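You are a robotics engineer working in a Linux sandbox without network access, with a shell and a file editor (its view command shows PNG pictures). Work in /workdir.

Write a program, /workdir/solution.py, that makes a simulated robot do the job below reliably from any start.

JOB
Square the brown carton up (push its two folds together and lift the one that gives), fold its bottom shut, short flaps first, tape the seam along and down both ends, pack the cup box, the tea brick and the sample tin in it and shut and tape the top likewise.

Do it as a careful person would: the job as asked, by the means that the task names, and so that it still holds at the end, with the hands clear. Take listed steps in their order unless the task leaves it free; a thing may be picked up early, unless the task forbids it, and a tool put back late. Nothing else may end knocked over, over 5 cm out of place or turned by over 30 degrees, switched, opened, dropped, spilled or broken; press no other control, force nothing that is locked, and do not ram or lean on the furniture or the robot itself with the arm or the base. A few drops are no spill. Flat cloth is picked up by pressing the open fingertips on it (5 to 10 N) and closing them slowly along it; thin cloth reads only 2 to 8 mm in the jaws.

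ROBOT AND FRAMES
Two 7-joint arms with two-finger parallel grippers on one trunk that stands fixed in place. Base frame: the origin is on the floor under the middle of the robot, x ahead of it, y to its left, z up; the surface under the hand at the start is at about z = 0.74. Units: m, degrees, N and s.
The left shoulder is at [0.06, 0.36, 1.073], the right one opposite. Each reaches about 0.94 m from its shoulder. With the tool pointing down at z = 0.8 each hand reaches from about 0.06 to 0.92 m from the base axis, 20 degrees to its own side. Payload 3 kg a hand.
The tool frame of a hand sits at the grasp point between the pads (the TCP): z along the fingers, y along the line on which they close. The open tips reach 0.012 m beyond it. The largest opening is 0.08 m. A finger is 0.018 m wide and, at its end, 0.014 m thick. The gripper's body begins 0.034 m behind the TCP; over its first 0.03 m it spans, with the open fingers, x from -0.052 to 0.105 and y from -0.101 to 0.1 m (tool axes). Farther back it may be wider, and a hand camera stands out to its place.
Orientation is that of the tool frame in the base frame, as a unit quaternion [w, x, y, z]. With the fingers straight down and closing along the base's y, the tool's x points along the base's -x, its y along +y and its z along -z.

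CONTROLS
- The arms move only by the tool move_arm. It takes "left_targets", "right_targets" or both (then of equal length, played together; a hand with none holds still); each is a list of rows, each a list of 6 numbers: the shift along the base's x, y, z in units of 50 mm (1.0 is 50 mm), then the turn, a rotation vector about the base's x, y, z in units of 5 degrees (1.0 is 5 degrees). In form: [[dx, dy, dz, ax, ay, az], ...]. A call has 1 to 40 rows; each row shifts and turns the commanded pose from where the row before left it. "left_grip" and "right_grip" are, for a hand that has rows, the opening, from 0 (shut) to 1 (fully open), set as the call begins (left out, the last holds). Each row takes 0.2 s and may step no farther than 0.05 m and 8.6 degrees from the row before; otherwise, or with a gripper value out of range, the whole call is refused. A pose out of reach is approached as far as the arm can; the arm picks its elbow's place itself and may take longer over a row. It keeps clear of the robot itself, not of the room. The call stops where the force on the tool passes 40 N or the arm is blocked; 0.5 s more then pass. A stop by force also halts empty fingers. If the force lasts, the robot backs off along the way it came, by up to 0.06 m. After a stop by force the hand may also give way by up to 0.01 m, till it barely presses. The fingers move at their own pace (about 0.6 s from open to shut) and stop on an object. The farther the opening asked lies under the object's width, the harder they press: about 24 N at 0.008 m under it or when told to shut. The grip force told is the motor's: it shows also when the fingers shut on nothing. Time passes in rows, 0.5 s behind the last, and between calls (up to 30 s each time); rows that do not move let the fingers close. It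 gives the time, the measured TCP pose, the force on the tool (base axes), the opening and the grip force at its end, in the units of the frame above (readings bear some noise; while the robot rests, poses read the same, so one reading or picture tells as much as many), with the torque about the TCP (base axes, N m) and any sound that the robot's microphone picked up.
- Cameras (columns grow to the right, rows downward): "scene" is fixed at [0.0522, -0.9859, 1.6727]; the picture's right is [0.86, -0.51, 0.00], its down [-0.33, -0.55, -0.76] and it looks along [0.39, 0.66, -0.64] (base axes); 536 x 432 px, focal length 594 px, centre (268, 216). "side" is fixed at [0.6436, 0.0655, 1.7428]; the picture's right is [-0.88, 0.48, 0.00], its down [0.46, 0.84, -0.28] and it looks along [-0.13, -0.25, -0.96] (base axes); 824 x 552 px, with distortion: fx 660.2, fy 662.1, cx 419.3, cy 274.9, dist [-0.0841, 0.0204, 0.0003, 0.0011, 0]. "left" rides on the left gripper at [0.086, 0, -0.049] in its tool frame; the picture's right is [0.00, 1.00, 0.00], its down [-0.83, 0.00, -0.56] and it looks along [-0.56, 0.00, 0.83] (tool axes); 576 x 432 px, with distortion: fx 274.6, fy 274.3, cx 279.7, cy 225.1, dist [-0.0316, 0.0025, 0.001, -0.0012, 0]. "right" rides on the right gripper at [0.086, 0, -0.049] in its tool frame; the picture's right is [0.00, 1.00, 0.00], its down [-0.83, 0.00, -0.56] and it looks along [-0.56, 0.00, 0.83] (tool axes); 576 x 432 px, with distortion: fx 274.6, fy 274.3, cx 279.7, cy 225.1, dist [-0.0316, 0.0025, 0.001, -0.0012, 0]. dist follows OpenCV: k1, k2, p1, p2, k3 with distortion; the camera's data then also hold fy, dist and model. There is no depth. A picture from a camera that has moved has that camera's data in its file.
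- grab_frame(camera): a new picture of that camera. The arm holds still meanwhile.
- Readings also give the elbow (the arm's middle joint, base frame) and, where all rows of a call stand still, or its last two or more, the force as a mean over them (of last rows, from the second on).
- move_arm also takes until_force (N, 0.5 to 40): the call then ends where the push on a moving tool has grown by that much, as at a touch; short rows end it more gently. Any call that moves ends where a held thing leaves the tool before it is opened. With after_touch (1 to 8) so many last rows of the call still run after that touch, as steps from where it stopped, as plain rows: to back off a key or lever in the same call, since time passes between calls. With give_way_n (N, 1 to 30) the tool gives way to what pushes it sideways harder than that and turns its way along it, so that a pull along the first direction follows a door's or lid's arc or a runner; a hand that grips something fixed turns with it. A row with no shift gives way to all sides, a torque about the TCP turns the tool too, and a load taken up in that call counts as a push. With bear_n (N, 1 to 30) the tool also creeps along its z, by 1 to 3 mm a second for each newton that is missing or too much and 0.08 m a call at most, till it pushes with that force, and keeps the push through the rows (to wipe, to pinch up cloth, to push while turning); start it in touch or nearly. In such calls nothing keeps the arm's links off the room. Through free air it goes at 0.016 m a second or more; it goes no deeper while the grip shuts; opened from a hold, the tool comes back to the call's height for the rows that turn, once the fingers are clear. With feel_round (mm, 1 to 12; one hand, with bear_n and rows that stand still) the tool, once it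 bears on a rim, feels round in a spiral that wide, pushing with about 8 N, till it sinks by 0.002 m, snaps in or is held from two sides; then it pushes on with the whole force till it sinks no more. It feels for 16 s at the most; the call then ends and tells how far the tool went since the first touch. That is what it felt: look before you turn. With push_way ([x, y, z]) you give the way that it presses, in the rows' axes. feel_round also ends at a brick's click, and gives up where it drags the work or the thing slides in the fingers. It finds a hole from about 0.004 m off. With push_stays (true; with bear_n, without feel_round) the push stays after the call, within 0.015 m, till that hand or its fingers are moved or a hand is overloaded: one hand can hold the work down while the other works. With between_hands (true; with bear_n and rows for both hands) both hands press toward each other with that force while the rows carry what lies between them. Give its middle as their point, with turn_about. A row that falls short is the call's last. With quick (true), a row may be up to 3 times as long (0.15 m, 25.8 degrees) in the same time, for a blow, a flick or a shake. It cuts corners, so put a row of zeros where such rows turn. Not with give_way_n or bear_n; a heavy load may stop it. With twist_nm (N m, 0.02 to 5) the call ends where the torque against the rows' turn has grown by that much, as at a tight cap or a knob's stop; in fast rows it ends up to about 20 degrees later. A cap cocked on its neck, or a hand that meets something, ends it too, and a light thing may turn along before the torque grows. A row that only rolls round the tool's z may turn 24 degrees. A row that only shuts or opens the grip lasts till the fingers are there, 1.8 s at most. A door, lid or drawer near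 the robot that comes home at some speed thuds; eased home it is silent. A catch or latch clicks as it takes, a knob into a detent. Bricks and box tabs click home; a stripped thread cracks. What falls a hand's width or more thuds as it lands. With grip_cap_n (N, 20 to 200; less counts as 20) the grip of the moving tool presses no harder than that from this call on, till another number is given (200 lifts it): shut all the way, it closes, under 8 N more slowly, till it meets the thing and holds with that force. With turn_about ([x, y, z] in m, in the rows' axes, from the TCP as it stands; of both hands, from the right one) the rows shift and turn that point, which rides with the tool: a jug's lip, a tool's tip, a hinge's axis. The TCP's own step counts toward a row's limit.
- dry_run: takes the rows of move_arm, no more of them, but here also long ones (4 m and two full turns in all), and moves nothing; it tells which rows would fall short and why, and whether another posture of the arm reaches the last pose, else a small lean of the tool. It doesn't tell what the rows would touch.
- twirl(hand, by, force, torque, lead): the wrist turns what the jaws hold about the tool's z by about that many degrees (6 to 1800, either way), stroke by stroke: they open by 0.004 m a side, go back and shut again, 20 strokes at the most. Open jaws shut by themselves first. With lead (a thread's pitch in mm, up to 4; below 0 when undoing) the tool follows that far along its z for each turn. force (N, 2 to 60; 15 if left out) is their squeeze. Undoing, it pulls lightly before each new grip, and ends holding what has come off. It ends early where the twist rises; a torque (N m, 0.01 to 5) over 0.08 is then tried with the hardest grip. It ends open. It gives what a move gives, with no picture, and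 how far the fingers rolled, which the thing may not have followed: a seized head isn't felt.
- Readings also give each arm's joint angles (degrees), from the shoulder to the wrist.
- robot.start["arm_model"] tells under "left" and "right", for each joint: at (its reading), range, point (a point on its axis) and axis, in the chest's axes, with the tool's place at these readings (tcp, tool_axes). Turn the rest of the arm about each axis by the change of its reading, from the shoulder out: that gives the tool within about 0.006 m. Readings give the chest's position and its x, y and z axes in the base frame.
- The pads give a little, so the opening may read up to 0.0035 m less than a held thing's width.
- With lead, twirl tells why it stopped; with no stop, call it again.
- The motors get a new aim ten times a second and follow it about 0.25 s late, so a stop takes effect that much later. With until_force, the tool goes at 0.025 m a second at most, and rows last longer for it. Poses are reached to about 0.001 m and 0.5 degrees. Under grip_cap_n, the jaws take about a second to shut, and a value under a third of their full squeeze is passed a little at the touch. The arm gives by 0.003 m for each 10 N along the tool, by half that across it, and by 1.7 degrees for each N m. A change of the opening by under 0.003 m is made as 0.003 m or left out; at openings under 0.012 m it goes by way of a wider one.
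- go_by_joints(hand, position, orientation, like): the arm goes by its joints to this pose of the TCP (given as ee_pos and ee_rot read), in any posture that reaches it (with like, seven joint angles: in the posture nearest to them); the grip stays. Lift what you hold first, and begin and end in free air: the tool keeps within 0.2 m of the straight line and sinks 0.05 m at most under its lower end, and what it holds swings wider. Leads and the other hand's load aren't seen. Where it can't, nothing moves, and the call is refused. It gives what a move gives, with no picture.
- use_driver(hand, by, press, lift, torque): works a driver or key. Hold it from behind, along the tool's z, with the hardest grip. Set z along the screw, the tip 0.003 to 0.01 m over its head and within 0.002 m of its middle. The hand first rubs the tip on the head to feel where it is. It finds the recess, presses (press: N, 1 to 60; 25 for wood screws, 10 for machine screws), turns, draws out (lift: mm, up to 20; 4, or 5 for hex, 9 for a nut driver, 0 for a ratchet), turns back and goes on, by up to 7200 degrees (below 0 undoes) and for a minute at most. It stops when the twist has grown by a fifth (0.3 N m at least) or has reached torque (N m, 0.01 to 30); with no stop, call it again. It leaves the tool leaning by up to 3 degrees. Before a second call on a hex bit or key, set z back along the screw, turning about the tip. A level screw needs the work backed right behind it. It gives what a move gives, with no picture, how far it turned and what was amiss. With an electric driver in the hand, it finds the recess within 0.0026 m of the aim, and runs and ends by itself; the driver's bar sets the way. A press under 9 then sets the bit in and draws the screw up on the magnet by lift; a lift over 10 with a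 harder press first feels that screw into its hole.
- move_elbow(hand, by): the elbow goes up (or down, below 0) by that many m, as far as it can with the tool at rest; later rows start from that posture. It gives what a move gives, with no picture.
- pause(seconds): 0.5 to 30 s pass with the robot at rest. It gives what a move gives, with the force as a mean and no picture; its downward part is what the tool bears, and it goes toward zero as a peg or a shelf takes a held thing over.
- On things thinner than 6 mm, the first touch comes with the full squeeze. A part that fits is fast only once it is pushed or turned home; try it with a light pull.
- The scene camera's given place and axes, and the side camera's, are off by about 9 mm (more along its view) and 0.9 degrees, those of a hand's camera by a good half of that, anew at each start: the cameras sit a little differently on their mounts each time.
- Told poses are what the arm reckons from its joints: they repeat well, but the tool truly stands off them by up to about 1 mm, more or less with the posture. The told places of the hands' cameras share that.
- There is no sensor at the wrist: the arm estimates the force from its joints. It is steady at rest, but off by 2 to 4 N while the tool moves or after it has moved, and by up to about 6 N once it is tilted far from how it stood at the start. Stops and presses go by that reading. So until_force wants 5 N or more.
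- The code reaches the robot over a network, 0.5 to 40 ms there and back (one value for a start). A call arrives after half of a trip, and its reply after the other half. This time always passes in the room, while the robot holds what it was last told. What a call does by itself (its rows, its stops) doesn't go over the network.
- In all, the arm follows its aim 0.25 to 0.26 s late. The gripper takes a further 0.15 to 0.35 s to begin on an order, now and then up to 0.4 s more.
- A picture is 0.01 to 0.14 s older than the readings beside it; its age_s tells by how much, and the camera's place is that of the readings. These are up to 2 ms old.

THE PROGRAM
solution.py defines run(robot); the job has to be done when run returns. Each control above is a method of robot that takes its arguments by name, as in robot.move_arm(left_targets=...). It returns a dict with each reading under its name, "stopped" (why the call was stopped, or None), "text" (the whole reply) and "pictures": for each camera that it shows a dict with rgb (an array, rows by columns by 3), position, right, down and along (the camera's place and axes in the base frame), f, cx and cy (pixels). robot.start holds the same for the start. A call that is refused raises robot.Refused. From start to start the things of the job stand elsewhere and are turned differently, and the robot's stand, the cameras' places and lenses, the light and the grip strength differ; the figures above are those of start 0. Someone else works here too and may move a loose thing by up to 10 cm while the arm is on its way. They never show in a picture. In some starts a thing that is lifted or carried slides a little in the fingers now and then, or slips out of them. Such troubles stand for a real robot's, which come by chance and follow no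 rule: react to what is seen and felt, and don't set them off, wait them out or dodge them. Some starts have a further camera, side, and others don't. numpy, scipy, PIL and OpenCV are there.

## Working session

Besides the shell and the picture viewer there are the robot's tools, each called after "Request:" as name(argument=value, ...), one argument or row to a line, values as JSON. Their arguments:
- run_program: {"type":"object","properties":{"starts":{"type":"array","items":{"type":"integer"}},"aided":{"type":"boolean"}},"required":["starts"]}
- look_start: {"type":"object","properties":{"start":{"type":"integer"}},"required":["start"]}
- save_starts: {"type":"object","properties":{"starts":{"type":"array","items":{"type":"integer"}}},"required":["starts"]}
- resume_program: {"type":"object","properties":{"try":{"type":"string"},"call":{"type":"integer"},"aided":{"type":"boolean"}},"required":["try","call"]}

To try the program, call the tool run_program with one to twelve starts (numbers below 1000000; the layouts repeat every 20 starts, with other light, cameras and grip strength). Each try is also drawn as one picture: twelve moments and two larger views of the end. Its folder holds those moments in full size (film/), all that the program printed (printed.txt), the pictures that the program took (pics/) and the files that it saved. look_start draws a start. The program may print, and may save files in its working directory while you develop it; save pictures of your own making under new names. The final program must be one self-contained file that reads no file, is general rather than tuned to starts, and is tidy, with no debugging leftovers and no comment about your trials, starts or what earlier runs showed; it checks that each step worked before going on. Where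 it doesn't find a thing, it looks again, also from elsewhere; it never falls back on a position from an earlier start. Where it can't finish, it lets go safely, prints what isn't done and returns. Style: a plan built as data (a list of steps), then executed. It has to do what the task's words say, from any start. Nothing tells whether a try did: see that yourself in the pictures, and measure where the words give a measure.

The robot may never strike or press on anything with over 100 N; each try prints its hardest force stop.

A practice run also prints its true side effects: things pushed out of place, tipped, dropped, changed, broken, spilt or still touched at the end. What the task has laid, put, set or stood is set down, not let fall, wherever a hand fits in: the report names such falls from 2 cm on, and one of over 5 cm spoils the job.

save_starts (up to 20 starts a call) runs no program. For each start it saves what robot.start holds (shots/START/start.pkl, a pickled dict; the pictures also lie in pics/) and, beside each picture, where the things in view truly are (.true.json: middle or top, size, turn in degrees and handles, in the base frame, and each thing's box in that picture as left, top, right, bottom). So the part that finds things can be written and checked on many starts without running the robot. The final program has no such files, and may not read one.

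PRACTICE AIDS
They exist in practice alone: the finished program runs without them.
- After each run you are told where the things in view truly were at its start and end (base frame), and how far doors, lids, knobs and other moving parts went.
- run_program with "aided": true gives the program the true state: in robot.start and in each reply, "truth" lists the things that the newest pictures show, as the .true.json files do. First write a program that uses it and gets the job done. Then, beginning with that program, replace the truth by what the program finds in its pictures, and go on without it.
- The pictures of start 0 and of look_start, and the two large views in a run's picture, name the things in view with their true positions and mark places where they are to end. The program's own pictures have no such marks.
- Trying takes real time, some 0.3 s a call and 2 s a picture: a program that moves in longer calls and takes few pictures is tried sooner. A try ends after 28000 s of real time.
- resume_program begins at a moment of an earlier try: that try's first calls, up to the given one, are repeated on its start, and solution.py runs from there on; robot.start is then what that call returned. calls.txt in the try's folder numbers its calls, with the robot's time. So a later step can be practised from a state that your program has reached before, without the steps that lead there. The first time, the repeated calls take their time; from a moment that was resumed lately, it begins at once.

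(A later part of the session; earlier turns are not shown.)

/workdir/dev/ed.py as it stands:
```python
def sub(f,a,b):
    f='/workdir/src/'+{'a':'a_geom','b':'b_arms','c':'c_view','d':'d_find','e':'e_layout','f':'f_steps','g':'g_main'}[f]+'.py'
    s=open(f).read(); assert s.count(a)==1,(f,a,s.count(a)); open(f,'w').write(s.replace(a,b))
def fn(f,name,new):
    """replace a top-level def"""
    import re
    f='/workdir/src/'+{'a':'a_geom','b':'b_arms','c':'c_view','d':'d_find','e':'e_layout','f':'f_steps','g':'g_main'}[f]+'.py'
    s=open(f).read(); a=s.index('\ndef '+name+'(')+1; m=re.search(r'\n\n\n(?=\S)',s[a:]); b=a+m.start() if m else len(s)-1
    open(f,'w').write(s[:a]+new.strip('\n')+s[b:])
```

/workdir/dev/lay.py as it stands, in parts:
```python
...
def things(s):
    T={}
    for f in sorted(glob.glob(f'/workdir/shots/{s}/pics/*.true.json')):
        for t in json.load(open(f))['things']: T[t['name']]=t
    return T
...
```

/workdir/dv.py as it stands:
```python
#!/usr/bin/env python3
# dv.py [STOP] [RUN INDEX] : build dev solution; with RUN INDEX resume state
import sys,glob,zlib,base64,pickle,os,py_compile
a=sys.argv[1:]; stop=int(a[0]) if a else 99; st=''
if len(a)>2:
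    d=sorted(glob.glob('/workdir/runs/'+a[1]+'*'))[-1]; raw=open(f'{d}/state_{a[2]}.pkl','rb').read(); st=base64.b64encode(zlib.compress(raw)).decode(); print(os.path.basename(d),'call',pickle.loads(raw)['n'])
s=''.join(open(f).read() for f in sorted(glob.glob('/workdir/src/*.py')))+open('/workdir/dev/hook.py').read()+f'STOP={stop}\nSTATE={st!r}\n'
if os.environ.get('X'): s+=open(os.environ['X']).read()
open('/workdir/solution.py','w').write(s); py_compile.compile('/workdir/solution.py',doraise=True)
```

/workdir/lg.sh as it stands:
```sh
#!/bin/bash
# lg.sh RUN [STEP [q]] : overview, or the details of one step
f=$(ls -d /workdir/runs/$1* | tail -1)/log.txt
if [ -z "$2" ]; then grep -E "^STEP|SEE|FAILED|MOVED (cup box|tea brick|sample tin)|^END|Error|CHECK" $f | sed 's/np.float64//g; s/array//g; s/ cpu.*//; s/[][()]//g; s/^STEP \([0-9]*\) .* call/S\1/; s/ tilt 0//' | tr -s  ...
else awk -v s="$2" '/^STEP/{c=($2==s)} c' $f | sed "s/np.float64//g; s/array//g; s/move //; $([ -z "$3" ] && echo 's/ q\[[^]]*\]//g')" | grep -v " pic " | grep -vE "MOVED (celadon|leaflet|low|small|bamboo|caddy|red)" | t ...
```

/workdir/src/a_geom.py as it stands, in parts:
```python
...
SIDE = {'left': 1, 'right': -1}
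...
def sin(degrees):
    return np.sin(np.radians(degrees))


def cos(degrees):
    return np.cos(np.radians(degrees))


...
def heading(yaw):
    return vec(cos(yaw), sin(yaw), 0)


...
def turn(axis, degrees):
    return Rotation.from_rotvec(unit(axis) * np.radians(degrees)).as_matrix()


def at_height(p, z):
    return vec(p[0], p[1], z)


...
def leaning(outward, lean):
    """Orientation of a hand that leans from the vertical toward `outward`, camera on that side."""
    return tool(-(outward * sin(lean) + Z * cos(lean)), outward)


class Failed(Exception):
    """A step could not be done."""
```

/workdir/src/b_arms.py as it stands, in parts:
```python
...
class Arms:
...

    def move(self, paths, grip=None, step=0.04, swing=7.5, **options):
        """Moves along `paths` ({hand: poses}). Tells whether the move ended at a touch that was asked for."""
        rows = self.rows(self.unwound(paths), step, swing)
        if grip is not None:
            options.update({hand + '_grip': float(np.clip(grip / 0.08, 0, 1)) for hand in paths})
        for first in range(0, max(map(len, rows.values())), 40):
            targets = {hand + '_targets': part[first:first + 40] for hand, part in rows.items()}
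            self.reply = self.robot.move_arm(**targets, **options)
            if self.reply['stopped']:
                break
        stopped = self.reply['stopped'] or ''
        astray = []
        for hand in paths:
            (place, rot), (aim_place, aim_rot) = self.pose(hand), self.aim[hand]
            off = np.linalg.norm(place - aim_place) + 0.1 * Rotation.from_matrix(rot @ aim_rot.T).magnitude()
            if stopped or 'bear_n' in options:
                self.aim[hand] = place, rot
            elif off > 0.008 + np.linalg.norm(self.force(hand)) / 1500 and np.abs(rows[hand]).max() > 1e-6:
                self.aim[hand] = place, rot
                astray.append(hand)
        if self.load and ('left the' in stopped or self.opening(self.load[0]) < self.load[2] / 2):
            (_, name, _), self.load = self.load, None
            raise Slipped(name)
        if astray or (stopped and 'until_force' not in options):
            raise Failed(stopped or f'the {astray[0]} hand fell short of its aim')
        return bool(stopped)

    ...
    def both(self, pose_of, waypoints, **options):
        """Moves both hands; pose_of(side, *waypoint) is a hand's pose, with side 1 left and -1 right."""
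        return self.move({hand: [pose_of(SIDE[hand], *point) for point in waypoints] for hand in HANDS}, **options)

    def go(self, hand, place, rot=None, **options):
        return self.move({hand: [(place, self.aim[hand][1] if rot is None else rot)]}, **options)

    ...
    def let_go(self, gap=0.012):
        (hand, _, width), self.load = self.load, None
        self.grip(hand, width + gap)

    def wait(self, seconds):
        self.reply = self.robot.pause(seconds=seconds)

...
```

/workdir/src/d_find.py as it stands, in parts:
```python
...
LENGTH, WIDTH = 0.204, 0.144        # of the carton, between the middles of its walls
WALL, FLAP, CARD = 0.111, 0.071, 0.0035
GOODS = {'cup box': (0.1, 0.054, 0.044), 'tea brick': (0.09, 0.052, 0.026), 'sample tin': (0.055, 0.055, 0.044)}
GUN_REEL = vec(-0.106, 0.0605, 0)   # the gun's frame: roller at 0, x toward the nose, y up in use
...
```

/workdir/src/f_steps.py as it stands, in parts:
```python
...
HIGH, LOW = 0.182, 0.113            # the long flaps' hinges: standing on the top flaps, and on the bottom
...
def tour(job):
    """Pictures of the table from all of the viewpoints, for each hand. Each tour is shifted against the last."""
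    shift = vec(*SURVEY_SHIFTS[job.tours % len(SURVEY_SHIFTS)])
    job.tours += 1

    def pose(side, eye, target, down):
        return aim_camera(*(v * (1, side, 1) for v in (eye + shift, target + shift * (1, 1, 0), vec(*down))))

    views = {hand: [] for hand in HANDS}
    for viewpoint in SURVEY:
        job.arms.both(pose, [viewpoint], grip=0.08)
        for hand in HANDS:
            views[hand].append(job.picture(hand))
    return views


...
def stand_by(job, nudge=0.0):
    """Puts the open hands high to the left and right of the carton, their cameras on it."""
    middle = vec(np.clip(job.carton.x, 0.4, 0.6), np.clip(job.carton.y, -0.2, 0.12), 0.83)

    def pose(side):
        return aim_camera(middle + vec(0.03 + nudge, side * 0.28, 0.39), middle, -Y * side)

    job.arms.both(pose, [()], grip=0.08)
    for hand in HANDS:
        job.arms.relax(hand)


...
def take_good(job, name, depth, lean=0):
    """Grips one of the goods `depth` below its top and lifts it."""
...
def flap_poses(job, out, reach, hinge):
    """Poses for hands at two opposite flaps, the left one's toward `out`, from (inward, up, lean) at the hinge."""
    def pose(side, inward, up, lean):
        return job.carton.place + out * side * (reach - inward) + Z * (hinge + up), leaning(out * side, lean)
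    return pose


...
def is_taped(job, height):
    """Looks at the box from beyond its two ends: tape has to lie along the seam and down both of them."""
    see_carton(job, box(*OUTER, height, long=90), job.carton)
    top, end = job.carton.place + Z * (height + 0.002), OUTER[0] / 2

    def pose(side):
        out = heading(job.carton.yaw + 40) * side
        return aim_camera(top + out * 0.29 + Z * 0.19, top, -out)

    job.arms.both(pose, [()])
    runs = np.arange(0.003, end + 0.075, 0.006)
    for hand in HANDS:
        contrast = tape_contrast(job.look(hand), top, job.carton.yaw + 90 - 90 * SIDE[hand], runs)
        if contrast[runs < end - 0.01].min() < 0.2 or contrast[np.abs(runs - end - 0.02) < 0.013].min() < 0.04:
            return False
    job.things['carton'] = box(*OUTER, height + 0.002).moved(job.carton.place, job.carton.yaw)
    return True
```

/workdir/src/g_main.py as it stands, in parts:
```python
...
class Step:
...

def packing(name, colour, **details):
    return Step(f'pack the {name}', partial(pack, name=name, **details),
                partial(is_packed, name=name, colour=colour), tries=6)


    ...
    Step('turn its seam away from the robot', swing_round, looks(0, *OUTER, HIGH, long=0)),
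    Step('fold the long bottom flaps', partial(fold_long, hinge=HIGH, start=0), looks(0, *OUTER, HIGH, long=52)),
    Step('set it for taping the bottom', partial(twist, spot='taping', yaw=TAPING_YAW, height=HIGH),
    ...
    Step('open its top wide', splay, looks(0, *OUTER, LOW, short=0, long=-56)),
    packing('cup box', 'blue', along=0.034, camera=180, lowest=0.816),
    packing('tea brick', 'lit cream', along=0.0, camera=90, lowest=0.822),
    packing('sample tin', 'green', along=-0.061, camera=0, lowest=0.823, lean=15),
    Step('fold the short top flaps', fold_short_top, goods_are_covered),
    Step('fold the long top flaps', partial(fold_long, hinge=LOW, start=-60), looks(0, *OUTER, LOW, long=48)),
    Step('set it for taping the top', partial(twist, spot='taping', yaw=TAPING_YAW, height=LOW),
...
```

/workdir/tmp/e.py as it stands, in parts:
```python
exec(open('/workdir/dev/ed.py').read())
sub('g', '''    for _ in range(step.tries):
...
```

```bash
cd /workdir && for r in runs/063_* runs/069_* runs/074_*; do b=$(basename $r); echo -n "$b "; grep -E "MOVED (cup box|tea brick|sample tin)" $r/log.txt | grep -E " 0\.(79|8)[0-9]* *\] \[" | head -4 | sed 's/  MOVED //; s/[][]//g; s/cup box/C/; s/tea brick/B/; s/sample tin/T/' | tr -s ' ' | tr '\n' '|'; grep -A40 "^STEP 17" $r/log.txt | grep -m1 "SEE carton" | grep -oE "(ltf|rtf)=[0-9]*" | tr '\n' ' '; grep -A30 "^STEP 13" $r/log.txt | grep -m1 "SEE carton" | cut -c14-25; done
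```

```text
063_start40 063_start42 063_start43 C 0.537 0.016 0.801 0.538 0.014 0.769 -1.0 0|B 0.499 0.02 0.81 0.495 0.02 0.801 -90.0 5|T 0.438 0.019 0.807 0.442 0.012 0.769 -53.0 0|B 0.499 0.02 0.804 0.493 0.02 0.801 -92.0 5|ltf=86 rtf=86 0.501 0.020 
063_start45 C 0.523 0.028 0.802 0.523 0.027 0.769 179.0 0|B 0.486 0.028 0.809 0.482 0.028 0.801 -91.0 5|T 0.429 0.031 0.807 0.427 0.03 0.769 -136.0 0|B 0.489 0.028 0.804 0.481 0.028 0.801 -93.0 4|ltf=86 rtf=86 0.485 0.029 
063_start47 C 0.534 -0.07 0.802 0.535 -0.072 0.769 179.0 0|B 0.499 -0.068 0.81 0.495 -0.068 0.802 -91.0 4|T 0.443 -0.068 0.806 0.441 -0.069 0.769 -145.0 0|B 0.502 -0.069 0.803 0.496 -0.068 0.801 -93.0 4|ltf=87 rtf=86 0.499 -0.069
063_start49 C 0.537 -0.085 0.802 0.537 -0.087 0.769 -1.0 0|B 0.501 -0.083 0.808 0.497 -0.083 0.802 89.0 5|T 0.441 -0.083 0.802 0.444 -0.084 0.769 -172.0 0|B 0.498 -0.079 0.801 0.48 -0.03 0.801 122.0 4|ltf=87 rtf=86 0.501 -0.082
063_start50 C 0.548 -0.112 0.801 0.546 -0.113 0.769 -1.0 4|B 0.517 -0.108 0.81 0.515 -0.108 0.802 90.0 4|T 0.458 -0.109 0.807 0.461 -0.109 0.769 29.0 0|B 0.512 -0.108 0.802 0.519 -0.107 0.804 89.0 0|ltf=87 rtf=86 0.516 -0.109
063_start52 C 0.531 -0.065 0.801 0.532 -0.067 0.769 178.0 0|B 0.5 -0.059 0.81 0.495 -0.058 0.802 -92.0 4|T 0.443 -0.06 0.806 0.444 -0.06 0.769 -136.0 0|B 0.495 -0.059 0.802 0.494 -0.076 0.802 -94.0 4|ltf=87 rtf=86 0.499 -0.061
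069_start41 069_start44 C 0.536 -0.061 0.801 0.536 -0.061 0.769 0.0 0|B 0.501 -0.059 0.811 0.497 -0.059 0.802 -90.0 4|T 0.443 -0.059 0.806 0.445 -0.061 0.769 -80.0 0|B 0.499 -0.058 0.802 0.499 -0.066 0.802 -92.0 4|ltf=87 rtf=86 0.501 -0.058
069_start53 C 0.538 -0.175 0.802 0.538 -0.176 0.769 -180.0 0|B 0.503 -0.173 0.81 0.498 -0.173 0.802 90.0 4|T 0.446 -0.172 0.807 0.443 -0.173 0.769 0.0 0|B 0.498 -0.173 0.801 0.499 -0.186 0.803 87.0 5|ltf=87 rtf=86 0.502 -0.173
069_start54 C 0.532 -0.057 0.801 0.532 -0.06 0.769 -2.0 0|B 0.499 -0.054 0.81 0.494 -0.054 0.802 -91.0 4|T 0.44 -0.053 0.806 0.443 -0.055 0.769 -44.0 0|B 0.492 -0.055 0.802 0.483 -0.034 0.802 -63.0 4|ltf=87 rtf=86 0.499 -0.054
069_start56 C 0.523 -0.128 0.802 0.524 -0.13 0.769 0.0 0|B 0.491 -0.125 0.81 0.485 -0.125 0.802 90.0 4|T 0.43 -0.124 0.807 0.434 -0.127 0.769 10.0 0|B 0.485 -0.126 0.802 0.483 -0.035 0.802 118.0 4|ltf=87 rtf=86 0.492 -0.125
069_start57 C 0.531 -0.1 0.802 0.531 -0.101 0.769 179.0 0|B 0.497 -0.096 0.81 0.493 -0.096 0.802 89.0 4|T 0.438 -0.097 0.807 0.44 -0.099 0.769 73.0 0|B 0.494 -0.095 0.802 0.493 -0.111 0.804 86.0 5|ltf=87 rtf=86 0.499 -0.098
069_start58 C 0.469 -0.128 0.801 0.47 -0.13 0.769 -1.0 0|B 0.435 -0.125 0.81 0.431 -0.125 0.802 89.0 4|T 0.377 -0.125 0.808 0.378 -0.126 0.769 -63.0 0|B 0.428 -0.124 0.801 0.434 -0.035 0.801 117.0 4|ltf=86 rtf=86 0.435 -0.126
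069_start59 C 0.524 -0.057 0.802 0.525 -0.059 0.769 179.0 0|B 0.491 -0.052 0.808 0.486 -0.052 0.802 -90.0 5|T 0.435 -0.054 0.807 0.436 -0.056 0.769 -173.0 0|B 0.489 -0.051 0.801 0.488 -0.063 0.804 -92.0 5|ltf=87 rtf=86 0.489 -0.055
074_start60 C 0.534 -0.061 0.801 0.534 -0.062 0.769 0.0 0|B 0.5 -0.059 0.81 0.496 -0.059 0.802 -90.0 4|T 0.44 -0.059 0.806 0.441 -0.059 0.769 -100.0 180|B 0.499 -0.059 0.803 0.493 -0.059 0.801 -93.0 4|ltf=87 rtf=86 0.499 -0.059
074_start61 C 0.536 -0.058 0.802 0.536 -0.059 0.769 179.0 0|B 0.501 -0.053 0.81 0.496 -0.053 0.802 89.0 5|T 0.446 -0.056 0.807 0.433 -0.055 0.769 20.0 0|ltf=86 rtf=85 0.500 -0.055
074_start62 C 0.536 -0.06 0.801 0.536 -0.061 0.769 180.0 0|B 0.501 -0.059 0.81 0.496 -0.059 0.802 -91.0 4|T 0.445 -0.057 0.805 0.437 -0.061 0.769 -30.0 0|ltf=86 rtf=86 0.500 -0.059
074_start63 C 0.535 0.015 0.801 0.535 0.013 0.769 179.0 0|B 0.5 0.019 0.809 0.495 0.018 0.802 -90.0 4|T 0.44 0.018 0.805 0.441 0.02 0.769 -46.0 0|B 0.495 0.017 0.802 0.497 0.03 0.803 -93.0 4|ltf=85 rtf=86 0.500 0.018 
074_start64 C 0.53 -0.081 0.801 0.53 -0.082 0.769 -1.0 0|B 0.495 -0.076 0.81 0.49 -0.076 0.802 89.0 4|T 0.437 -0.077 0.806 0.439 -0.077 0.769 59.0 0|B 0.49 -0.076 0.802 0.49 -0.09 0.802 87.0 4|ltf=87 rtf=86 0.496 -0.078
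074_start65 C 0.522 0.028 0.801 0.523 0.027 0.769 -180.0 0|B 0.488 0.026 0.81 0.484 0.026 0.802 -90.0 4|T 0.431 0.031 0.807 0.428 0.03 0.769 -153.0 0|B 0.484 0.03 0.801 0.48 -0.022 0.801 -63.0 4|ltf=86 rtf=86 0.488 0.030 
074_start66 C 0.49 -0.151 0.802 0.49 -0.152 0.769 -1.0 0|B 0.456 -0.147 0.81 0.451 -0.147 0.802 -91.0 4|T 0.399 -0.149 0.807 0.402 -0.15 0.769 -160.0 0|B 0.453 -0.148 0.802 0.458 -0.045 0.802 -63.0 4|ltf=87 rtf=86 0.456 -0.148
074_start67 C 0.54 -0.072 0.801 0.541 -0.073 0.769 179.0 0|B 0.503 -0.068 0.81 0.499 -0.068 0.801 -91.0 5|T 0.448 -0.068 0.807 0.437 -0.068 0.769 -144.0 0|ltf=87 rtf=86 0.501 -0.070
074_start68 C 0.529 -0.075 0.802 0.53 -0.076 0.769 180.0 0|B 0.498 -0.07 0.809 0.493 -0.07 0.802 90.0 4|T 0.449 -0.074 0.811 0.434 -0.071 0.775 -92.0 89|B 0.511 -0.073 0.803 0.503 -0.073 0.802 85.0 4|ltf=87 rtf=79 0.498 -0.072
074_start69 C 0.533 -0.052 0.802 0.533 -0.053 0.769 -1.0 0|B 0.499 -0.05 0.809 0.495 -0.05 0.802 -91.0 4|T 0.439 -0.051 0.806 0.44 -0.052 0.769 -164.0 0|B 0.492 -0.051 0.801 0.483 -0.033 0.801 -63.0 4|ltf=87 rtf=86 0.500 -0.052
074_start70 074_start71 C 0.51 -0.119 0.799 0.51 -0.12 0.769 180.0 0|B 0.475 -0.117 0.809 0.471 -0.117 0.802 90.0 4|B 0.479 -0.116 0.807 0.483 -0.116 0.801 92.0 6|T 0.427 -0.117 0.81 0.428 -0.116 0.775 -83.0 89|ltf=87 rtf=78 0.476 -0.122
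```

```bash
cd /workdir && for r in runs/0[4-7]*; do [ -f $r/log.txt ] || continue; grep -B2 -A14 -E "FAILED the (cup box|tea brick|sample tin) slipped" $r/log.txt | grep -E "slipped|left the|MOVED (cup box|tea brick|sample tin)" | sed "s/ q\[[^]]*\]//; s/^/$(basename $r) /" | cut -c1-150; done; echo; for r in runs/0[4-7]*; do [ -f $r/log.txt ] || continue; n=$(grep -c "gun slipped\|gun has shifted" $r/log.txt); [ $n -gt 0 ] && echo -n "$(basename $r):$n "; done; ./lg.sh 074_start62 16 | head -30; ./lg.sh 074_start62 | sed -n 2,5p | cut -c1-500
```

```text
054_start31    .34 44s move l[0.52  0.022 0.818] F[0 0 0] g19 row 5 (left hand): the held thing left the tool; the comman   
054_start31   FAILED the tea brick slipped out of the fingers
058_start26    .253 471s move l[0.658 0.223 0.82 ] F[ 0  0 -1] g18 row 4 (left hand): the held thing left the tool; the comman   
058_start26   FAILED the tea brick slipped out of the fingers
063_start40    .46 66s move l[ 0.511 -0.011  0.828] F[ 0 -2  0] g0 row 4 (left hand): the held thing left the tool; the comman   
063_start40   FAILED the sample tin slipped out of the fingers
063_start49    .221 414s move l[0.582 0.067 0.965] F[-1  2 -2] g0 row 8 (left hand): the held thing left the tool; the comman thud  
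063_start49   FAILED the tea brick slipped out of the fingers
074_start60    .319 621s move l[0.393 0.135 0.965] F[0 0 0] g44 row 5 (left hand): the held thing left the tool; the comman thud  
074_start60   FAILED the sample tin slipped out of the fingers
074_start60   MOVED sample tin [0.572 0.192 0.788] [0.583 0.197 0.762] -69.0 180
074_start62    .46 71s move l[0.467 0.099 0.827] F[ 0  3 -1] g24 row 4 (left hand): the held thing left the tool; the comman   
074_start62   FAILED the sample tin slipped out of the fingers

054_start21:5 054_start31:5 063_start40:1 074_start60:1 STEP 16 pack the sample tin call 291 t=553
 .292 557s l[0.382 0.515 1.202] F[-1 2 1] g80 r[ 0.381 -0.515 1.198] F[ 3 -2 -4] g80 
 .295 559s l[0.379 0.329 1.159] F[0 3 3] g80 r[ 0.378 -0.329 1.156] F[ 3 -1 -2] g80 
 .298 563s l[0.487 0.501 1.163] F[-1 1 1] g80 r[ 0.487 -0.501 1.161] F[ 1 0 -2] g80 
 .301 565s l[0.573 0.413 1.17 ] F[-2 1 1] g80 r[ 0.571 -0.413 1.167] F[ 1 -3 -1] g80 
 locate green 0.7226 0.0983 -5.5 q0.96 []
 .304 570s l[0.724 0.099 1.002] F[-1 2 0] g80 
 .305 571s l[0.724 0.099 0.831] F[0 2 1] g80 
 locate green 0.7221 0.0969 -3.0 q0.81 []
 SEE sample tin q0.81 err [ 1.1 -0.1] 46.0 tilt 0
 .307 573s l[0.724 0.098 0.831] F[0 2 0] g72 
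 .308 575s l[0.724 0.098 0.786] F[0 1 3] g72 
 .309 577s l[0.724 0.098 0.786] F[0 1 3] g54 
 .310 578s paus l[0.724 0.098 0.786] F[0 1 3] g54 r[ 0.571 -0.413 1.167] F[ 1 -2 -1] g80 
 .311 580s l[0.723 0.098 0.845] F[-1 1 0] g54 
 .312 581s l[0.723 0.098 0.967] F[-1 1 1] g54 
 .313 587s l[ 0.457 -0.055 0.967] F[2 1 3] g54 
 .314 588s l[ 0.457 -0.056 0.877] F[-1 0 3] g54 
 .315 590s l[ 0.444 -0.057 0.83 ] F[-2 2 12] g54 btf=-75 ftf=-74 
 MOVED sample tin [ 0.445 -0.057 0.805] [ 0.437 -0.061 0.769] -30.0 0
 .316 593s l[ 0.444 -0.058 0.833] F[-3 1 2] g67 btf=-67 ftf=-68 
 .317 595s l[ 0.457 -0.056 1.001] F[0 1 3] g67 btf=-56 ftf=-57 
 .318 598s l[0.529 0.137 1.175] F[-1 0 1] g80 r[ 0.529 -0.252 1.171] F[ 1 -4 -2] g80 
 locate card 0.5062 -0.0580 -1.4 q0.90 [ -2. -58. -63. -1. -2.]
 SEE carton 0.506 -0.058 -1.4 q0.90 [ -2. -58. -63. -1. -2.] err (([0.7, 0.5]), (0.0)) btf=-56 ftf=-57 rw=87 cpu 1.3
 CHECK green 10.9
S0 0 t=0
S1 12 t=10 | SEE cup box q0.94 err -1.1 0.7 0.0 | SEE tea brick q0.95 err 0.5 0.2 -0.1 | SEE sample tin q0.93 err -0.3 -0.2 -33.7 | FAILED the sample tin slipped out of the fingers | FAILED check
S1 50 t=77 | SEE sample tin q0.92 err -0.2 0.7 -46.3
S2 75 t=112 | SEE carton 0.479 -0.248 -164.2 q0.97 err 0.5, 1.4, -0.2  | SEE carton 0.498 -0.145 -111.4 q0.94 err 1.4, 1.1, 0.6 rw=2 | SEE carton 0.500 -0.107 -90.8 q0.90 err 0.7, 1.8, 0.2 rw=2
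```

```bash
cd /workdir && ./lg.sh 074_start68 17; ./lg.sh 074_start68 18 | head -14; ./lg.sh 074_start69 18; ./lg.sh 074_start71 13; ./lg.sh 074_start70 3 | tail -8
```

```text
STEP 17 fold the short top flaps call 239 t=455
 .240 459s l[0.359 0.101 1.099] F[ 1 0 -1] g32 r[ 0.644 -0.246 1.098] F[-1 2 3] g32 
 .241 461s l[ 0.37 -0.07 0.905] F[0 0 0] g32 r[ 0.632 -0.076 0.903] F[0 1 1] g32 
 .242 464s l[ 0.434 -0.071 0.869] F[2 2 5] g32 r[ 0.569 -0.075 0.867] F[-3 -1 10] g32 ltf=83 rtf=82 
 .243 467s l[ 0.428 -0.071 0.845] F[11 3 20] g32 r[ 0.577 -0.074 0.839] F[-10 0 13] g32 ltf=143 rtf=131 
 .244 479s paus l[ 0.428 -0.071 0.845] F[11 2 20] g32 r[ 0.577 -0.073 0.838] F[-10 1 12] g32 
 MOVED tea brick [ 0.511 -0.073 0.803] [ 0.503 -0.073 0.802] 85.0 4
 .245 481s l[ 0.379 -0.07 1.019] F[ 0 0 -1] g32 r[ 0.623 -0.076 1.018] F[0 1 1] g32 ltf=87 rtf=79 
 .246 483s l[0.358 0.101 1.1 ] F[ 1 -1 -1] g32 r[ 0.644 -0.246 1.097] F[ 1 2 -1] g32 
 .247 486s l[0.528 0.12 1.174] F[ 0 0 -1] g80 r[ 0.528 -0.267 1.172] F[0 1 3] g80 
 locate card 0.4988 -0.0728 -3.1 q0.92 [ -2. -60. -55.]
 SEE carton 0.499 -0.073 -3.1 q0.92 [ -2. -60. -55.] err (([ 0.3, -1.3]), (-0.0)) btf=-58 ftf=-56 ltf=87 rtf=79 rw=87 cpu 0.7
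 CHECK blue 0.0
 CHECK blue 0.0
 CHECK green 0.0
 CHECK green 0.0
STEP 18 fold the long top flaps call 249 t=486
 .250 490s l[0.509 0.095 0.869] F[ 1 0 -2] g32 r[ 0.49 -0.241 0.866] F[1 0 2] g32 
 MOVED cup box [ 0.528 -0.079 0.769] [ 0.528 -0.092 0.769] 177.0 4
 MOVED tea brick [ 0.503 -0.073 0.802] [ 0.503 -0.086 0.802] 85.0 4
 MOVED sample tin [ 0.43 -0.072 0.774] [ 0.429 -0.085 0.775] -92.0 88
 .251 494s l[0.506 0.002 0.902] F[ 1 19 0] g32 r[ 0.497 -0.148 0.899] F[ -1 -20 2] g32 btf=2 ftf=29 
 .252 495s l[0.508 0.002 0.903] F[ 2 3 -1] g32 r[ 0.498 -0.149 0.901] F[ 0 -5 2] g32 row 3 (right hand): the force on the tool passed its limit 
 FAILED stopped in row 3 (right hand): the force on the tool passed its limit at 49 N (the readings are from after the stop); the commanded pose is now the measured one
 .253 496s l[0.509 0.002 0.902] F[ 2 5 -1] g44 
 .254 498s l[0.508 0.001 1.021] F[ 1 0 -1] g44 btf=-15 
 .255 499s r[ 0.499 -0.148 0.899] F[ 1 -2 2] g44 
 MOVED cup box [ 0.528 -0.09 0.769] [ 0.529 -0.083 0.769] 177.0 4
 MOVED tea brick [ 0.503 -0.085 0.802] [ 0.504 -0.077 0.802] 85.0 4
 .256 501s r[ 0.498 -0.147 1.019] F[3 1 2] g44 ftf=6 
STEP 18 fold the long top flaps call 278 t=544
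 .279 548s l[0.506 0.117 0.867] F[-4 -1 1] g32 r[ 0.488 -0.219 0.866] F[-1 0 1] g33 
 .280 552s l[0.501 0.016 0.901] F[-3 3 2] g32 r[ 0.494 -0.118 0.899] F[-2 -4 2] g33 btf=22 ftf=29 
 .281 555s l[ 0.499 -0.019 0.874] F[-3 3 7] g32 r[ 0.496 -0.083 0.872] F[-2 -3 6] g32 btf=82 ftf=87 ltf=89 rtf=89 
 .282 567s paus l[ 0.499 -0.019 0.874] F[-2 2 6] g32 r[ 0.496 -0.083 0.872] F[-2 -2 6] g32 
 .283 569s l[0.499 0.002 0.923] F[-4 -1 0] g32 r[ 0.494 -0.105 0.922] F[-1 0 1] g33 btf=43 ftf=47 
 .284 570s l[0.503 0.073 1.013] F[-3 0 1] g32 r[ 0.49 -0.174 1.012] F[0 1 0] g33 
 .285 572s l[0.524 0.143 1.174] F[-2 -1 -1] g80 r[ 0.524 -0.246 1.172] F[-1 1 0] g80 
 locate card 0.4978 -0.0534 -2.8 q0.91 [-2. 63. 52.]
 SEE carton 0.498 -0.053 -2.8 q0.91 [-2. 63. 52.] err (([ 0.3, -0.9]), (0.3)) btf=43 ftf=47 ltf=88 rtf=88 rw=87 cpu 1.7
STEP 13 open its top wide call 213 t=413
 .214 418s l[ 0.476 -0.077 0.964] F[1 2 3] g32 r[ 0.476 -0.17 0.964] F[1 1 0] g32 
 .215 419s l[ 0.476 -0.077 0.907] F[ 0 -2 2] g32 r[ 0.477 -0.17 0.907] F[1 1 0] g32 
 .216 420s l[ 0.476 -0.053 0.908] F[ 0 -5 5] g32 r[ 0.477 -0.194 0.908] F[1 4 2] g32 row 7 (left hand): the force on the tool passed its limit a btf=-15 ftf=-14 
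 FAILED stopped in row 7 (left hand): the force on the tool passed its limit at 40 N (the readings are from after the stop); the commanded pose is now the measured one
 .217 422s l[ 0.476 -0.054 0.909] F[ 0 -5 4] g44 
 .218 424s l[ 0.476 -0.052 1.026] F[0 1 1] g44 btf=-3 ftf=-3 
 .219 425s r[ 0.477 -0.195 0.907] F[0 1 0] g44 
 .220 427s r[ 0.477 -0.195 1.027] F[2 1 1] g44 
 .221 428s l[0.503 0.071 1.172] F[0 0 1] g80 r[ 0.503 -0.317 1.172] F[1 2 1] g80 
 locate card 0.4757 -0.1218 -0.1 q0.95 [-2. -3. -4. 2. -1.]
 SEE carton 0.476 -0.122 -0.1 q0.95 [-2. -3. -4. 2. -1.] err (([0.7, 0.2]), (-0.1)) btf=-3 ftf=-4 rw=87 cpu 2.2
 FAILED check
STEP 13 open its top wide call 223 t=428
 .224 433s l[ 0.476 -0.075 0.962] F[0 0 2] g32 r[ 0.476 -0.168 0.962] F[2 1 0] g32 
 .225 434s l[ 0.476 -0.075 0.906] F[-1 -1 2] g32 r[ 0.476 -0.168 0.905] F[0 1 2] g32 
 .226 439s l[0.476 0.001 0.862] F[ 0 -2 6] g32 r[ 0.476 -0.243 0.861] F[1 3 5] g32 btf=-99 ftf=-98 
 .227 446s paus l[0.476 0.001 0.862] F[ 1 -2 5] g32 r[ 0.476 -0.243 0.861] F[1 3 5] g32 
 .228 448s l[0.476 0.032 1.031] F[-1 -1 2] g32 r[ 0.476 -0.273 1.031] F[ 0 0 -1] g32 btf=-58 ftf=-57 
 .229 450s l[0.502 0.071 1.171] F[-1 0 2] g80 r[ 0.503 -0.314 1.171] F[0 1 0] g80 
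 .230 452s go_b l[0.502 0.071 1.173] F[0 0 1] g80 
 locate card 0.4748 -0.1174 -0.0 q0.92 [ -2. -58. -58. 1. -0.]
 SEE carton 0.475 -0.117 -0.0 q0.92 [ -2. -58. -58. 1. -0.] err (([0.3, 0.6]), (-0.0)) btf=-58 ftf=-57 rw=87 cpu 2.1
 .106 179s l[0.543 0.085 1.173] F[ 0 -1 -1] g80 r[ 0.541 -0.3 1.166] F[-1 0 0] g80 
 SEE carton 0.517 -0.110 -90.7 q0.98 [] err (([ 5. , 62.3]), (0.3)) rw=92 cpu 0.0
 FAILED check the right hand fell short of its aim
 .107 181s l[0.543 0.084 1.173] F[ 0 0 -1] g80 
 .108 182s l[0.543 0.084 1.2 ] F[ 0 -1 0] g80 
 .109 184s r[ 0.541 -0.3 1.167] F[ 0 1 -1] g80 
 .110 184s r[ 0.541 -0.301 1.201] F[ 1 0 -1] g80 
END call 110 184.5 rw=92
```

```bash
cd /workdir && python3 - <<'E'
exec(open('/workdir/dev/ed.py').read())
sub('b',"step=0.04, swing=7.5, **options):","step=0.04, swing=7.5, slack=0.008, **options):")
sub('b',"elif off > 0.008 + np","elif off > slack + np")
sub('f',"job.arms.both(pose, [viewpoint], grip=0.08)","job.arms.both(pose, [viewpoint], grip=0.08, slack=0.05)")
sub('f',"job.arms.both(pose, [()], grip=0.08)","job.arms.both(pose, [()], grip=0.08, slack=0.05)")
sub('f',"    job.arms.both(pose, [()])\n","    job.arms.both(pose, [()], slack=0.05)\n")
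fn('f','pack','''
def pack(job, name, way):
    """Lowers a thing into the box as far as the hand goes, and lets go.

    `way` lists the hand's stops: how far along from the box's middle, how high, its turn against the box, its lean."""
    arms, carton = job.arms, job.carton

    def pose(along, z, camera, lean):
        return at_height(carton.place + heading(carton.yaw) * along, z), leaning(heading(carton.yaw + camera), lean)

    entry, *inside = [pose(*stop) for stop in way]
    take_good(job, name, 0.012, lean=way[-1][3])
    arms.go('left', at_height(arms.aim['left'][0], 0.965), step=0.025)
    arms.go('left', at_height(entry[0], 0.965), entry[1], step=0.025)
    arms.go('left', *entry, step=0.02)
    arms.move({'left': inside}, step=0.008, swing=4)
    if arms.pose('left')[0][2] > way[-1][1] + 0.013:
        raise Failed('the hand does not get deep enough into the box')
    arms.let_go()
    del job.things[name]
    arms.move({'left': [*inside[-2::-1], entry, (at_height(entry[0], 1.0), entry[1])]}, step=0.02)
''')
fn('f','fold_long','''
def behind_flap(angle):
    """Where the fingers push on a long flap that leans inward by this angle."""
    radius = 0.045 - 0.003 * max(angle, 0) / 90
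    return (radius * sin(angle) - 0.017 * cos(angle), radius * cos(angle) + 0.017 * sin(angle),
            np.interp(angle, (-45, 15), (62, 45)))


def flatten_long(arms, pose):
    """Brings both long flaps from half shut to level, and holds them a while."""
    arms.both(pose, [behind_flap(angle) for angle in (75, 85, 90)], step=0.008)
    arms.wait(12)
    arms.both(pose, [(0.02, 0.07, 45)], step=0.01)
    arms.both(pose, [(-0.05, 0.16, 35)])


def fold_long_bottom(job):
    arms = job.arms
    pose = flap_poses(job, heading(job.carton.yaw + 90), WIDTH / 2, HIGH)
    arms.both(pose, [(-0.05, 0.12, 45), (-0.03, 0.05, 45)], grip=0.032)
    arms.both(pose, [behind_flap(angle) for angle in range(0, 61, 15)], step=0.008)
    flatten_long(arms, pose)


def fold_long_top(job):
    """Folds the long flaps in turn. The right hand holds the short ones down till the first lies over them.

    Goods keep the short flaps from being bent far, and a long flap jams on one that stands up."""
    arms = job.arms
    pose = flap_poses(job, heading(job.carton.yaw + 90), WIDTH / 2, LOW)

    def lead(hand, waypoints, **options):
        arms.move({hand: [pose(SIDE[hand], *point) for point in waypoints]}, **options)

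    def fold(hand):
        lead(hand, [(-0.12, 0.16, 55), (-0.095, 0.014, 62)], grip=0.032)
        lead(hand, [behind_flap(angle) for angle in range(-60, 61, 15)], step=0.008)

    lead('right', [(0.037, 0.16, 15), (0.037, 0.06, 15)], grip=0.08)
    lead('right', [(0.037, 0.01, 15)], step=0.008)
    fold('left')
    lead('right', [(0.025, 0.05, 15), (0, 0.12, 25)], step=0.02)
    fold('right')
    flatten_long(arms, pose)
''')
sub('g',"""def packing(name, colour, **details):
    return Step(f'pack the {name}', partial(pack, name=name, **details),""","""def packing(name, colour, way):
    return Step(f'pack the {name}', partial(pack, name=name, way=way),""")
sub('g',"partial(fold_long, hinge=HIGH, start=0)","fold_long_bottom")
sub('g',"partial(fold_long, hinge=LOW, start=-60)","fold_long_top")
sub('g',"along=0.034, camera=180, lowest=0.816)","[(0.019, 0.875, 180, 0), (0.034, 0.872, 180, 0), (0.034, 0.816, 180, 0)])")
sub('g',"along=0.0, camera=90, lowest=0.822)","[(0, 0.875, 140, 0), (0, 0.872, 90, 0), (0, 0.822, 90, 0)])")
sub('g',"along=-0.061, camera=0, lowest=0.823, lean=15)","[(-0.046, 0.878, 0, 15), (-0.063, 0.875, 0, 24), (-0.063, 0.85, 0, 24), (-0.068, 0.823, 0, 15)])")
E
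./dv.py 19 074_start68 18
```

```text
074_start68 call 249
```

Request:
resume_program(
  try="074_start68",
  call=249,
  aided=true,
)

```text
start 68: the program ran to its end; ended at 567 s after 28 calls; force stops 0; side effects: cup box was let fall 4 cm into its place; sample tin was let fall 4 cm into its place; picture: runs/075_start68/film.png
truly, at the start (base frame, m): brown carton middle [0.483, 0.077, 0.742], turned -83.0 degrees; cup box middle [0.354, 0.256, 0.762], turned 41.0 degrees; brown carton inside top [0.434, 0.07, 0.813], turned -83.0 degrees; tea brick middle [0.471, 0.273, 0.753], turned 115.0 degrees; sample tin middle [0.657, 0.276, 0.762], turned -41.0 degrees; brown carton back top flap middle [0.591, -0.05, 0.751], turned to 0.0 degrees (shut 90.0, open 0.0); brown carton right top flap middle [0.591, -0.081, 0.744], turned to -0.0 degrees (shut 90.0, open 0.0); brown carton front top flap middle [0.573, 0.089, 0.742], turned to 0.0 degrees (shut 90.0, open 0.0); brown carton left top flap middle [0.566, 0.118, 0.748], turned to 0.0 degrees (shut 90.0, open 0.0); brown carton back wall middle [0.501, -0.062, 0.751], turned to 178.0 degrees (shut 90.0, open 0.0); leaflet middle [0.825, -0.081, 0.873], turned -81.0 degrees; brown carton right wall middle [0.505, -0.092, 0.744], turned to 2.0 degrees (shut 90.0, open 0.0); clay lid rest middle [0.37, 0.425, 0.753], turned 90.0 degrees; brown carton left wall middle [0.479, 0.107, 0.748], turned to 2.0 degrees (shut 90.0, open 0.0); celadon cup middle [0.445, 0.47, 0.755], turned 90.0 degrees; celadon cup middle [0.37, 0.51, 0.755], turned 90.0 degrees
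truly, at the end (base frame, m): brown carton middle [0.505, -0.094, 0.798], turned 179.0 degrees; cup box middle [0.532, -0.027, 0.769], turned 179.0 degrees; brown carton inside top [0.506, -0.022, 0.748], turned 179.0 degrees; tea brick middle [0.505, -0.019, 0.802], turned 87.0 degrees; sample tin middle [0.445, 0.019, 0.775], turned -81.0 degrees; brown carton back top flap middle [0.501, 0.024, 0.878], turned to 46.4 degrees (shut 90.0, open 0.0); brown carton front top flap middle [0.505, -0.068, 0.878], turned to 46.3 degrees (shut 90.0, open 0.0); brown carton left top flap middle [0.569, -0.025, 0.85], turned to 88.5 degrees (shut 90.0, open 0.0); brown carton right top flap middle [0.437, -0.019, 0.85], turned to 88.5 degrees (shut 90.0, open 0.0); brown carton back wall middle [0.501, 0.05, 0.797], turned to 92.7 degrees (shut 90.0, open 0.0); brown carton left wall middle [0.605, -0.024, 0.797], turned to 87.3 degrees (shut 90.0, open 0.0); brown carton right wall middle [0.401, -0.02, 0.797], turned to 87.3 degrees (shut 90.0, open 0.0); red tape gun middle [0.48, -0.406, 0.769], turned 1.0 degrees
truly, parts that move: brown carton back top flap turns from 90 (shut) to 0 (open) degrees: 0 at the start, -100.1 to 87.5 on the way, 46.4 at the end; brown carton right top flap turns from 90 (shut) to 0 (open) degrees: -0 at the start, -4.2 to 131.7 on the way, 88.5 at the end; brown carton front top flap turns from 90 (shut) to 0 (open) degrees: 0 at the start, -98.2 to 86.6 on the way, 46.3 at the end; brown carton left top flap turns from 90 (shut) to 0 (open) degrees: 0 at the start, -1.6 to 144.1 on the way, 88.5 at the end; brown carton back wall turns from 90 (shut) to 0 (open) degrees: 178 at the start, 45 to 178 on the way, 92.7 at the end; brown carton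 right wall turns from 90 (shut) to 0 (open) degrees: 2 at the start, 2 to 135 on the way, 87.3 at the end; brown carton left wall turns from 90 (shut) to 0 (open) degrees: 2 at the start, 2 to 135 on the way, 87.3 at the end; brown carton left bottom flap turns from 90 (shut) to 0 (open) degrees: 0 at the start, 0 to 149.3 on the way, 89.7 at the end
All steps are done.
```

```bash
cd /workdir && ./lg.sh 075 18 q
```

```text
STEP 18 fold the long top flaps call 249 t=486
 .250 488s r[ 0.498 -0.11 0.912] F[0 1 1] g80 q[ 19 5 10 141 25 28 -80] bbf=90 btf=-58 fbf=90 ftf=-56 lbf=89 ltf=87 rbf=89 rtf=79 rw=87 
 .251 490s r[ 0.498 -0.109 0.863] F[0 2 5] g80 q[ 18 13 11 140 28 22 -84] ltf=91 rtf=92 
 .252 493s l[0.509 0.095 0.868] F[ 2 0 -1] g32 q[ 16 20 0 134 88 60 -150] 
 MOVED cup box [ 0.528 -0.079 0.769] [ 0.529 -0.084 0.775] 176.0 7
 MOVED tea brick [ 0.503 -0.073 0.802] [ 0.503 -0.081 0.809] 85.0 7
 MOVED sample tin [ 0.43 -0.072 0.774] [ 0.431 -0.115 0.777] 87.0 88
 .253 498s l[ 0.504 -0.024 0.893] F[-1 12 4] g32 q[ 30 19 6 126 80 35 -127] btf=49 ftf=-52 ltf=93 rtf=94 
 MOVED cup box [ 0.529 -0.084 0.775] [ 0.526 -0.112 0.769] 177.0 4
 MOVED tea brick [ 0.503 -0.081 0.809] [ 0.501 -0.107 0.802] 85.0 4
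 MOVED sample tin [ 0.431 -0.115 0.777] [ 0.429 -0.144 0.775] 88.0 88
 .254 500s r[ 0.495 -0.146 0.972] F[1 2 1] g80 q[ 14 -5 8 143 40 38 -96] btf=19 ftf=-45 ltf=87 rtf=87 
 .255 502s r[ 0.491 -0.241 0.867] F[-1 1 3] g32 q[ 6 15 -9 142 79 66 -155] btf=16 
 MOVED cup box [ 0.526 -0.114 0.769] [ 0.529 -0.05 0.783] 178.0 12
 MOVED tea brick [ 0.501 -0.108 0.802] [ 0.504 -0.038 0.815] 85.0 12
 MOVED sample tin [ 0.428 -0.145 0.775] [0.443 0. 0.779] -73.0 87
 .256 507s r[ 0.497 -0.118 0.889] F[ 2 -3 1] g32 q[ 19 10 2 140 81 40 -136] btf=68 ftf=-35 rtf=89 
 MOVED cup box [ 0.529 -0.05 0.783] [ 0.531 -0.032 0.776] 178.0 7
 MOVED tea brick [ 0.504 -0.038 0.815] [ 0.506 -0.023 0.809] 85.0 7
 MOVED sample tin [0.443 0. 0.779] [0.444 0.018 0.777] -78.0 88
 .257 508s l[ 0.502 -0.042 0.872] F[1 1 0] g32 q[ 30 23 8 124 83 33 -129] r[ 0.498 -0.105 0.869] F[ 1 -4 2] g32 q[ 20 13 3 139 84 39 -138] ftf=-40 
 .258 521s paus l[ 0.502 -0.042 0.872] F[1 1 0] g32 q[ 30 23 8 124 83 33 -129] r[ 0.498 -0.105 0.869] F[ 1 -4 2] g32 q[ 20 13 3 139 84 39 -138] 
 MOVED cup box [ 0.53 -0.031 0.776] [ 0.532 -0.026 0.78 ] 179.0 10
 MOVED tea brick [ 0.505 -0.022 0.809] [ 0.507 -0.015 0.812] 86.0 10
 .259 522s l[ 0.503 -0.02 0.924] F[ 2 -1 -3] g32 q[ 29 14 6 128 77 36 -123] r[ 0.497 -0.127 0.922] F[0 0 2] g32 q[ 19 4 1 142 76 42 -130] btf=30 
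 MOVED cup box [ 0.532 -0.026 0.78 ] [ 0.532 -0.027 0.769] 178.0 4
 MOVED tea brick [ 0.507 -0.015 0.812] [ 0.505 -0.019 0.802] 86.0 4
 MOVED sample tin [0.445 0.021 0.778] [ 0.448 -0.007 0.775] -81.0 88
 .260 524s l[0.507 0.05 1.014] F[ 2 0 -1] g32 q[ 27 -1 2 133 50 43 -101] r[ 0.493 -0.198 1.012] F[1 2 2] g32 q[ 14 -12 -2 145 47 48 -108] ftf=-45 
 .261 525s l[0.526 0.122 1.174] F[ 0 1 -1] g80 q[ 23 -5 3 108 4 80 -65] r[ 0.525 -0.268 1.172] F[3 2 0] g80 q[ 6 -13 4 117 3 80 -81] 
 locate card 0.5029 -0.0241 -1.2 q0.79 [-3. 30. 75.]
 SEE carton 0.503 -0.024 -1.2 q0.79 [-3. 30. 75.] err (([-0.1, -1.6]), (0.2)) bbf=89 btf=30 ftf=-45 ltf=86 rtf=88 rw=87 cpu 1.7
 FAILED check
STEP 18 fold the long top flaps call 263 t=525
 .264 530s r[ 0.503 -0.061 0.912] F[0 1 4] g80 q[ 18 10 15 135 21 29 -75] 
 .265 531s r[ 0.503 -0.061 0.863] F[0 0 5] g80 q[ 18 16 16 135 22 22 -77] ltf=92 rtf=92 
 .266 534s l[0.507 0.144 0.868] F[ 1 0 -1] g32 q[ 23 19 -14 137 87 66 -153] 
 .267 539s l[0.505 0.022 0.891] F[1 3 0] g32 q[ 37 16 -6 131 83 39 -131] btf=54 
 .268 541s r[ 0.502 -0.097 0.972] F[1 1 1] g80 q[ 11 -1 16 139 39 36 -93] ltf=87 rtf=88 
 .269 543s r[ 0.5 -0.193 0.867] F[0 0 1] g32 q[ 2 16 1 140 82 62 -154] 
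 MOVED sample tin [ 0.448 -0.012 0.775] [0.445 0.019 0.774] -81.0 88
 .270 548s r[ 0.503 -0.072 0.89 ] F[ 1 -7 4] g32 q[ 16 13 11 136 80 37 -133] btf=57 ftf=50 
 .271 550s l[0.505 0.009 0.873] F[0 3 3] g32 q[ 37 19 -4 129 86 39 -133] r[ 0.504 -0.059 0.872] F[ 0 -4 8] g32 q[ 17 16 12 134 83 35 -135] btf=87 ftf=86 ltf=89 
 .272 562s paus l[0.505 0.008 0.873] F[1 2 2] g32 q[ 37 19 -4 129 86 38 -133] r[ 0.504 -0.059 0.872] F[ 0 -4 7] g32 q[ 17 16 12 134 83 35 -135] 
 .273 564s l[0.505 0.029 0.924] F[ 1 -1 -2] g32 q[ 36 11 -6 133 79 40 -126] r[ 0.502 -0.079 0.922] F[0 1 0] g32 q[ 15 8 10 138 76 39 -128] btf=46 ftf=46 
 .274 565s l[0.506 0.099 1.014] F[ 0 0 -1] g32 q[ 33 -5 -10 137 49 44 -103] r[ 0.501 -0.149 1.012] F[0 1 1] g32 q[ 11 -8 6 141 50 47 -106] 
 .275 567s l[0.531 0.171 1.174] F[-2 0 -1] g80 q[ 27 -8 -6 112 2 80 -69] r[ 0.53 -0.219 1.172] F[0 0 1] g80 q[ 5 -11 10 115 4 80 -76] 
 locate card 0.5036 -0.0240 -1.2 q0.93 [-3. 51. 59.]
 SEE carton 0.504 -0.024 -1.2 q0.93 [-3. 51. 59.] err (([ 0.6, -2. ]), (-0.1)) btf=46 ftf=46 ltf=88 rtf=88 rw=87 cpu 1.9
END call 277 None bbf=90 btf=46 fbf=89 ftf=46 lbf=89 ltf=88 rbf=89 rtf=88 rw=87
```

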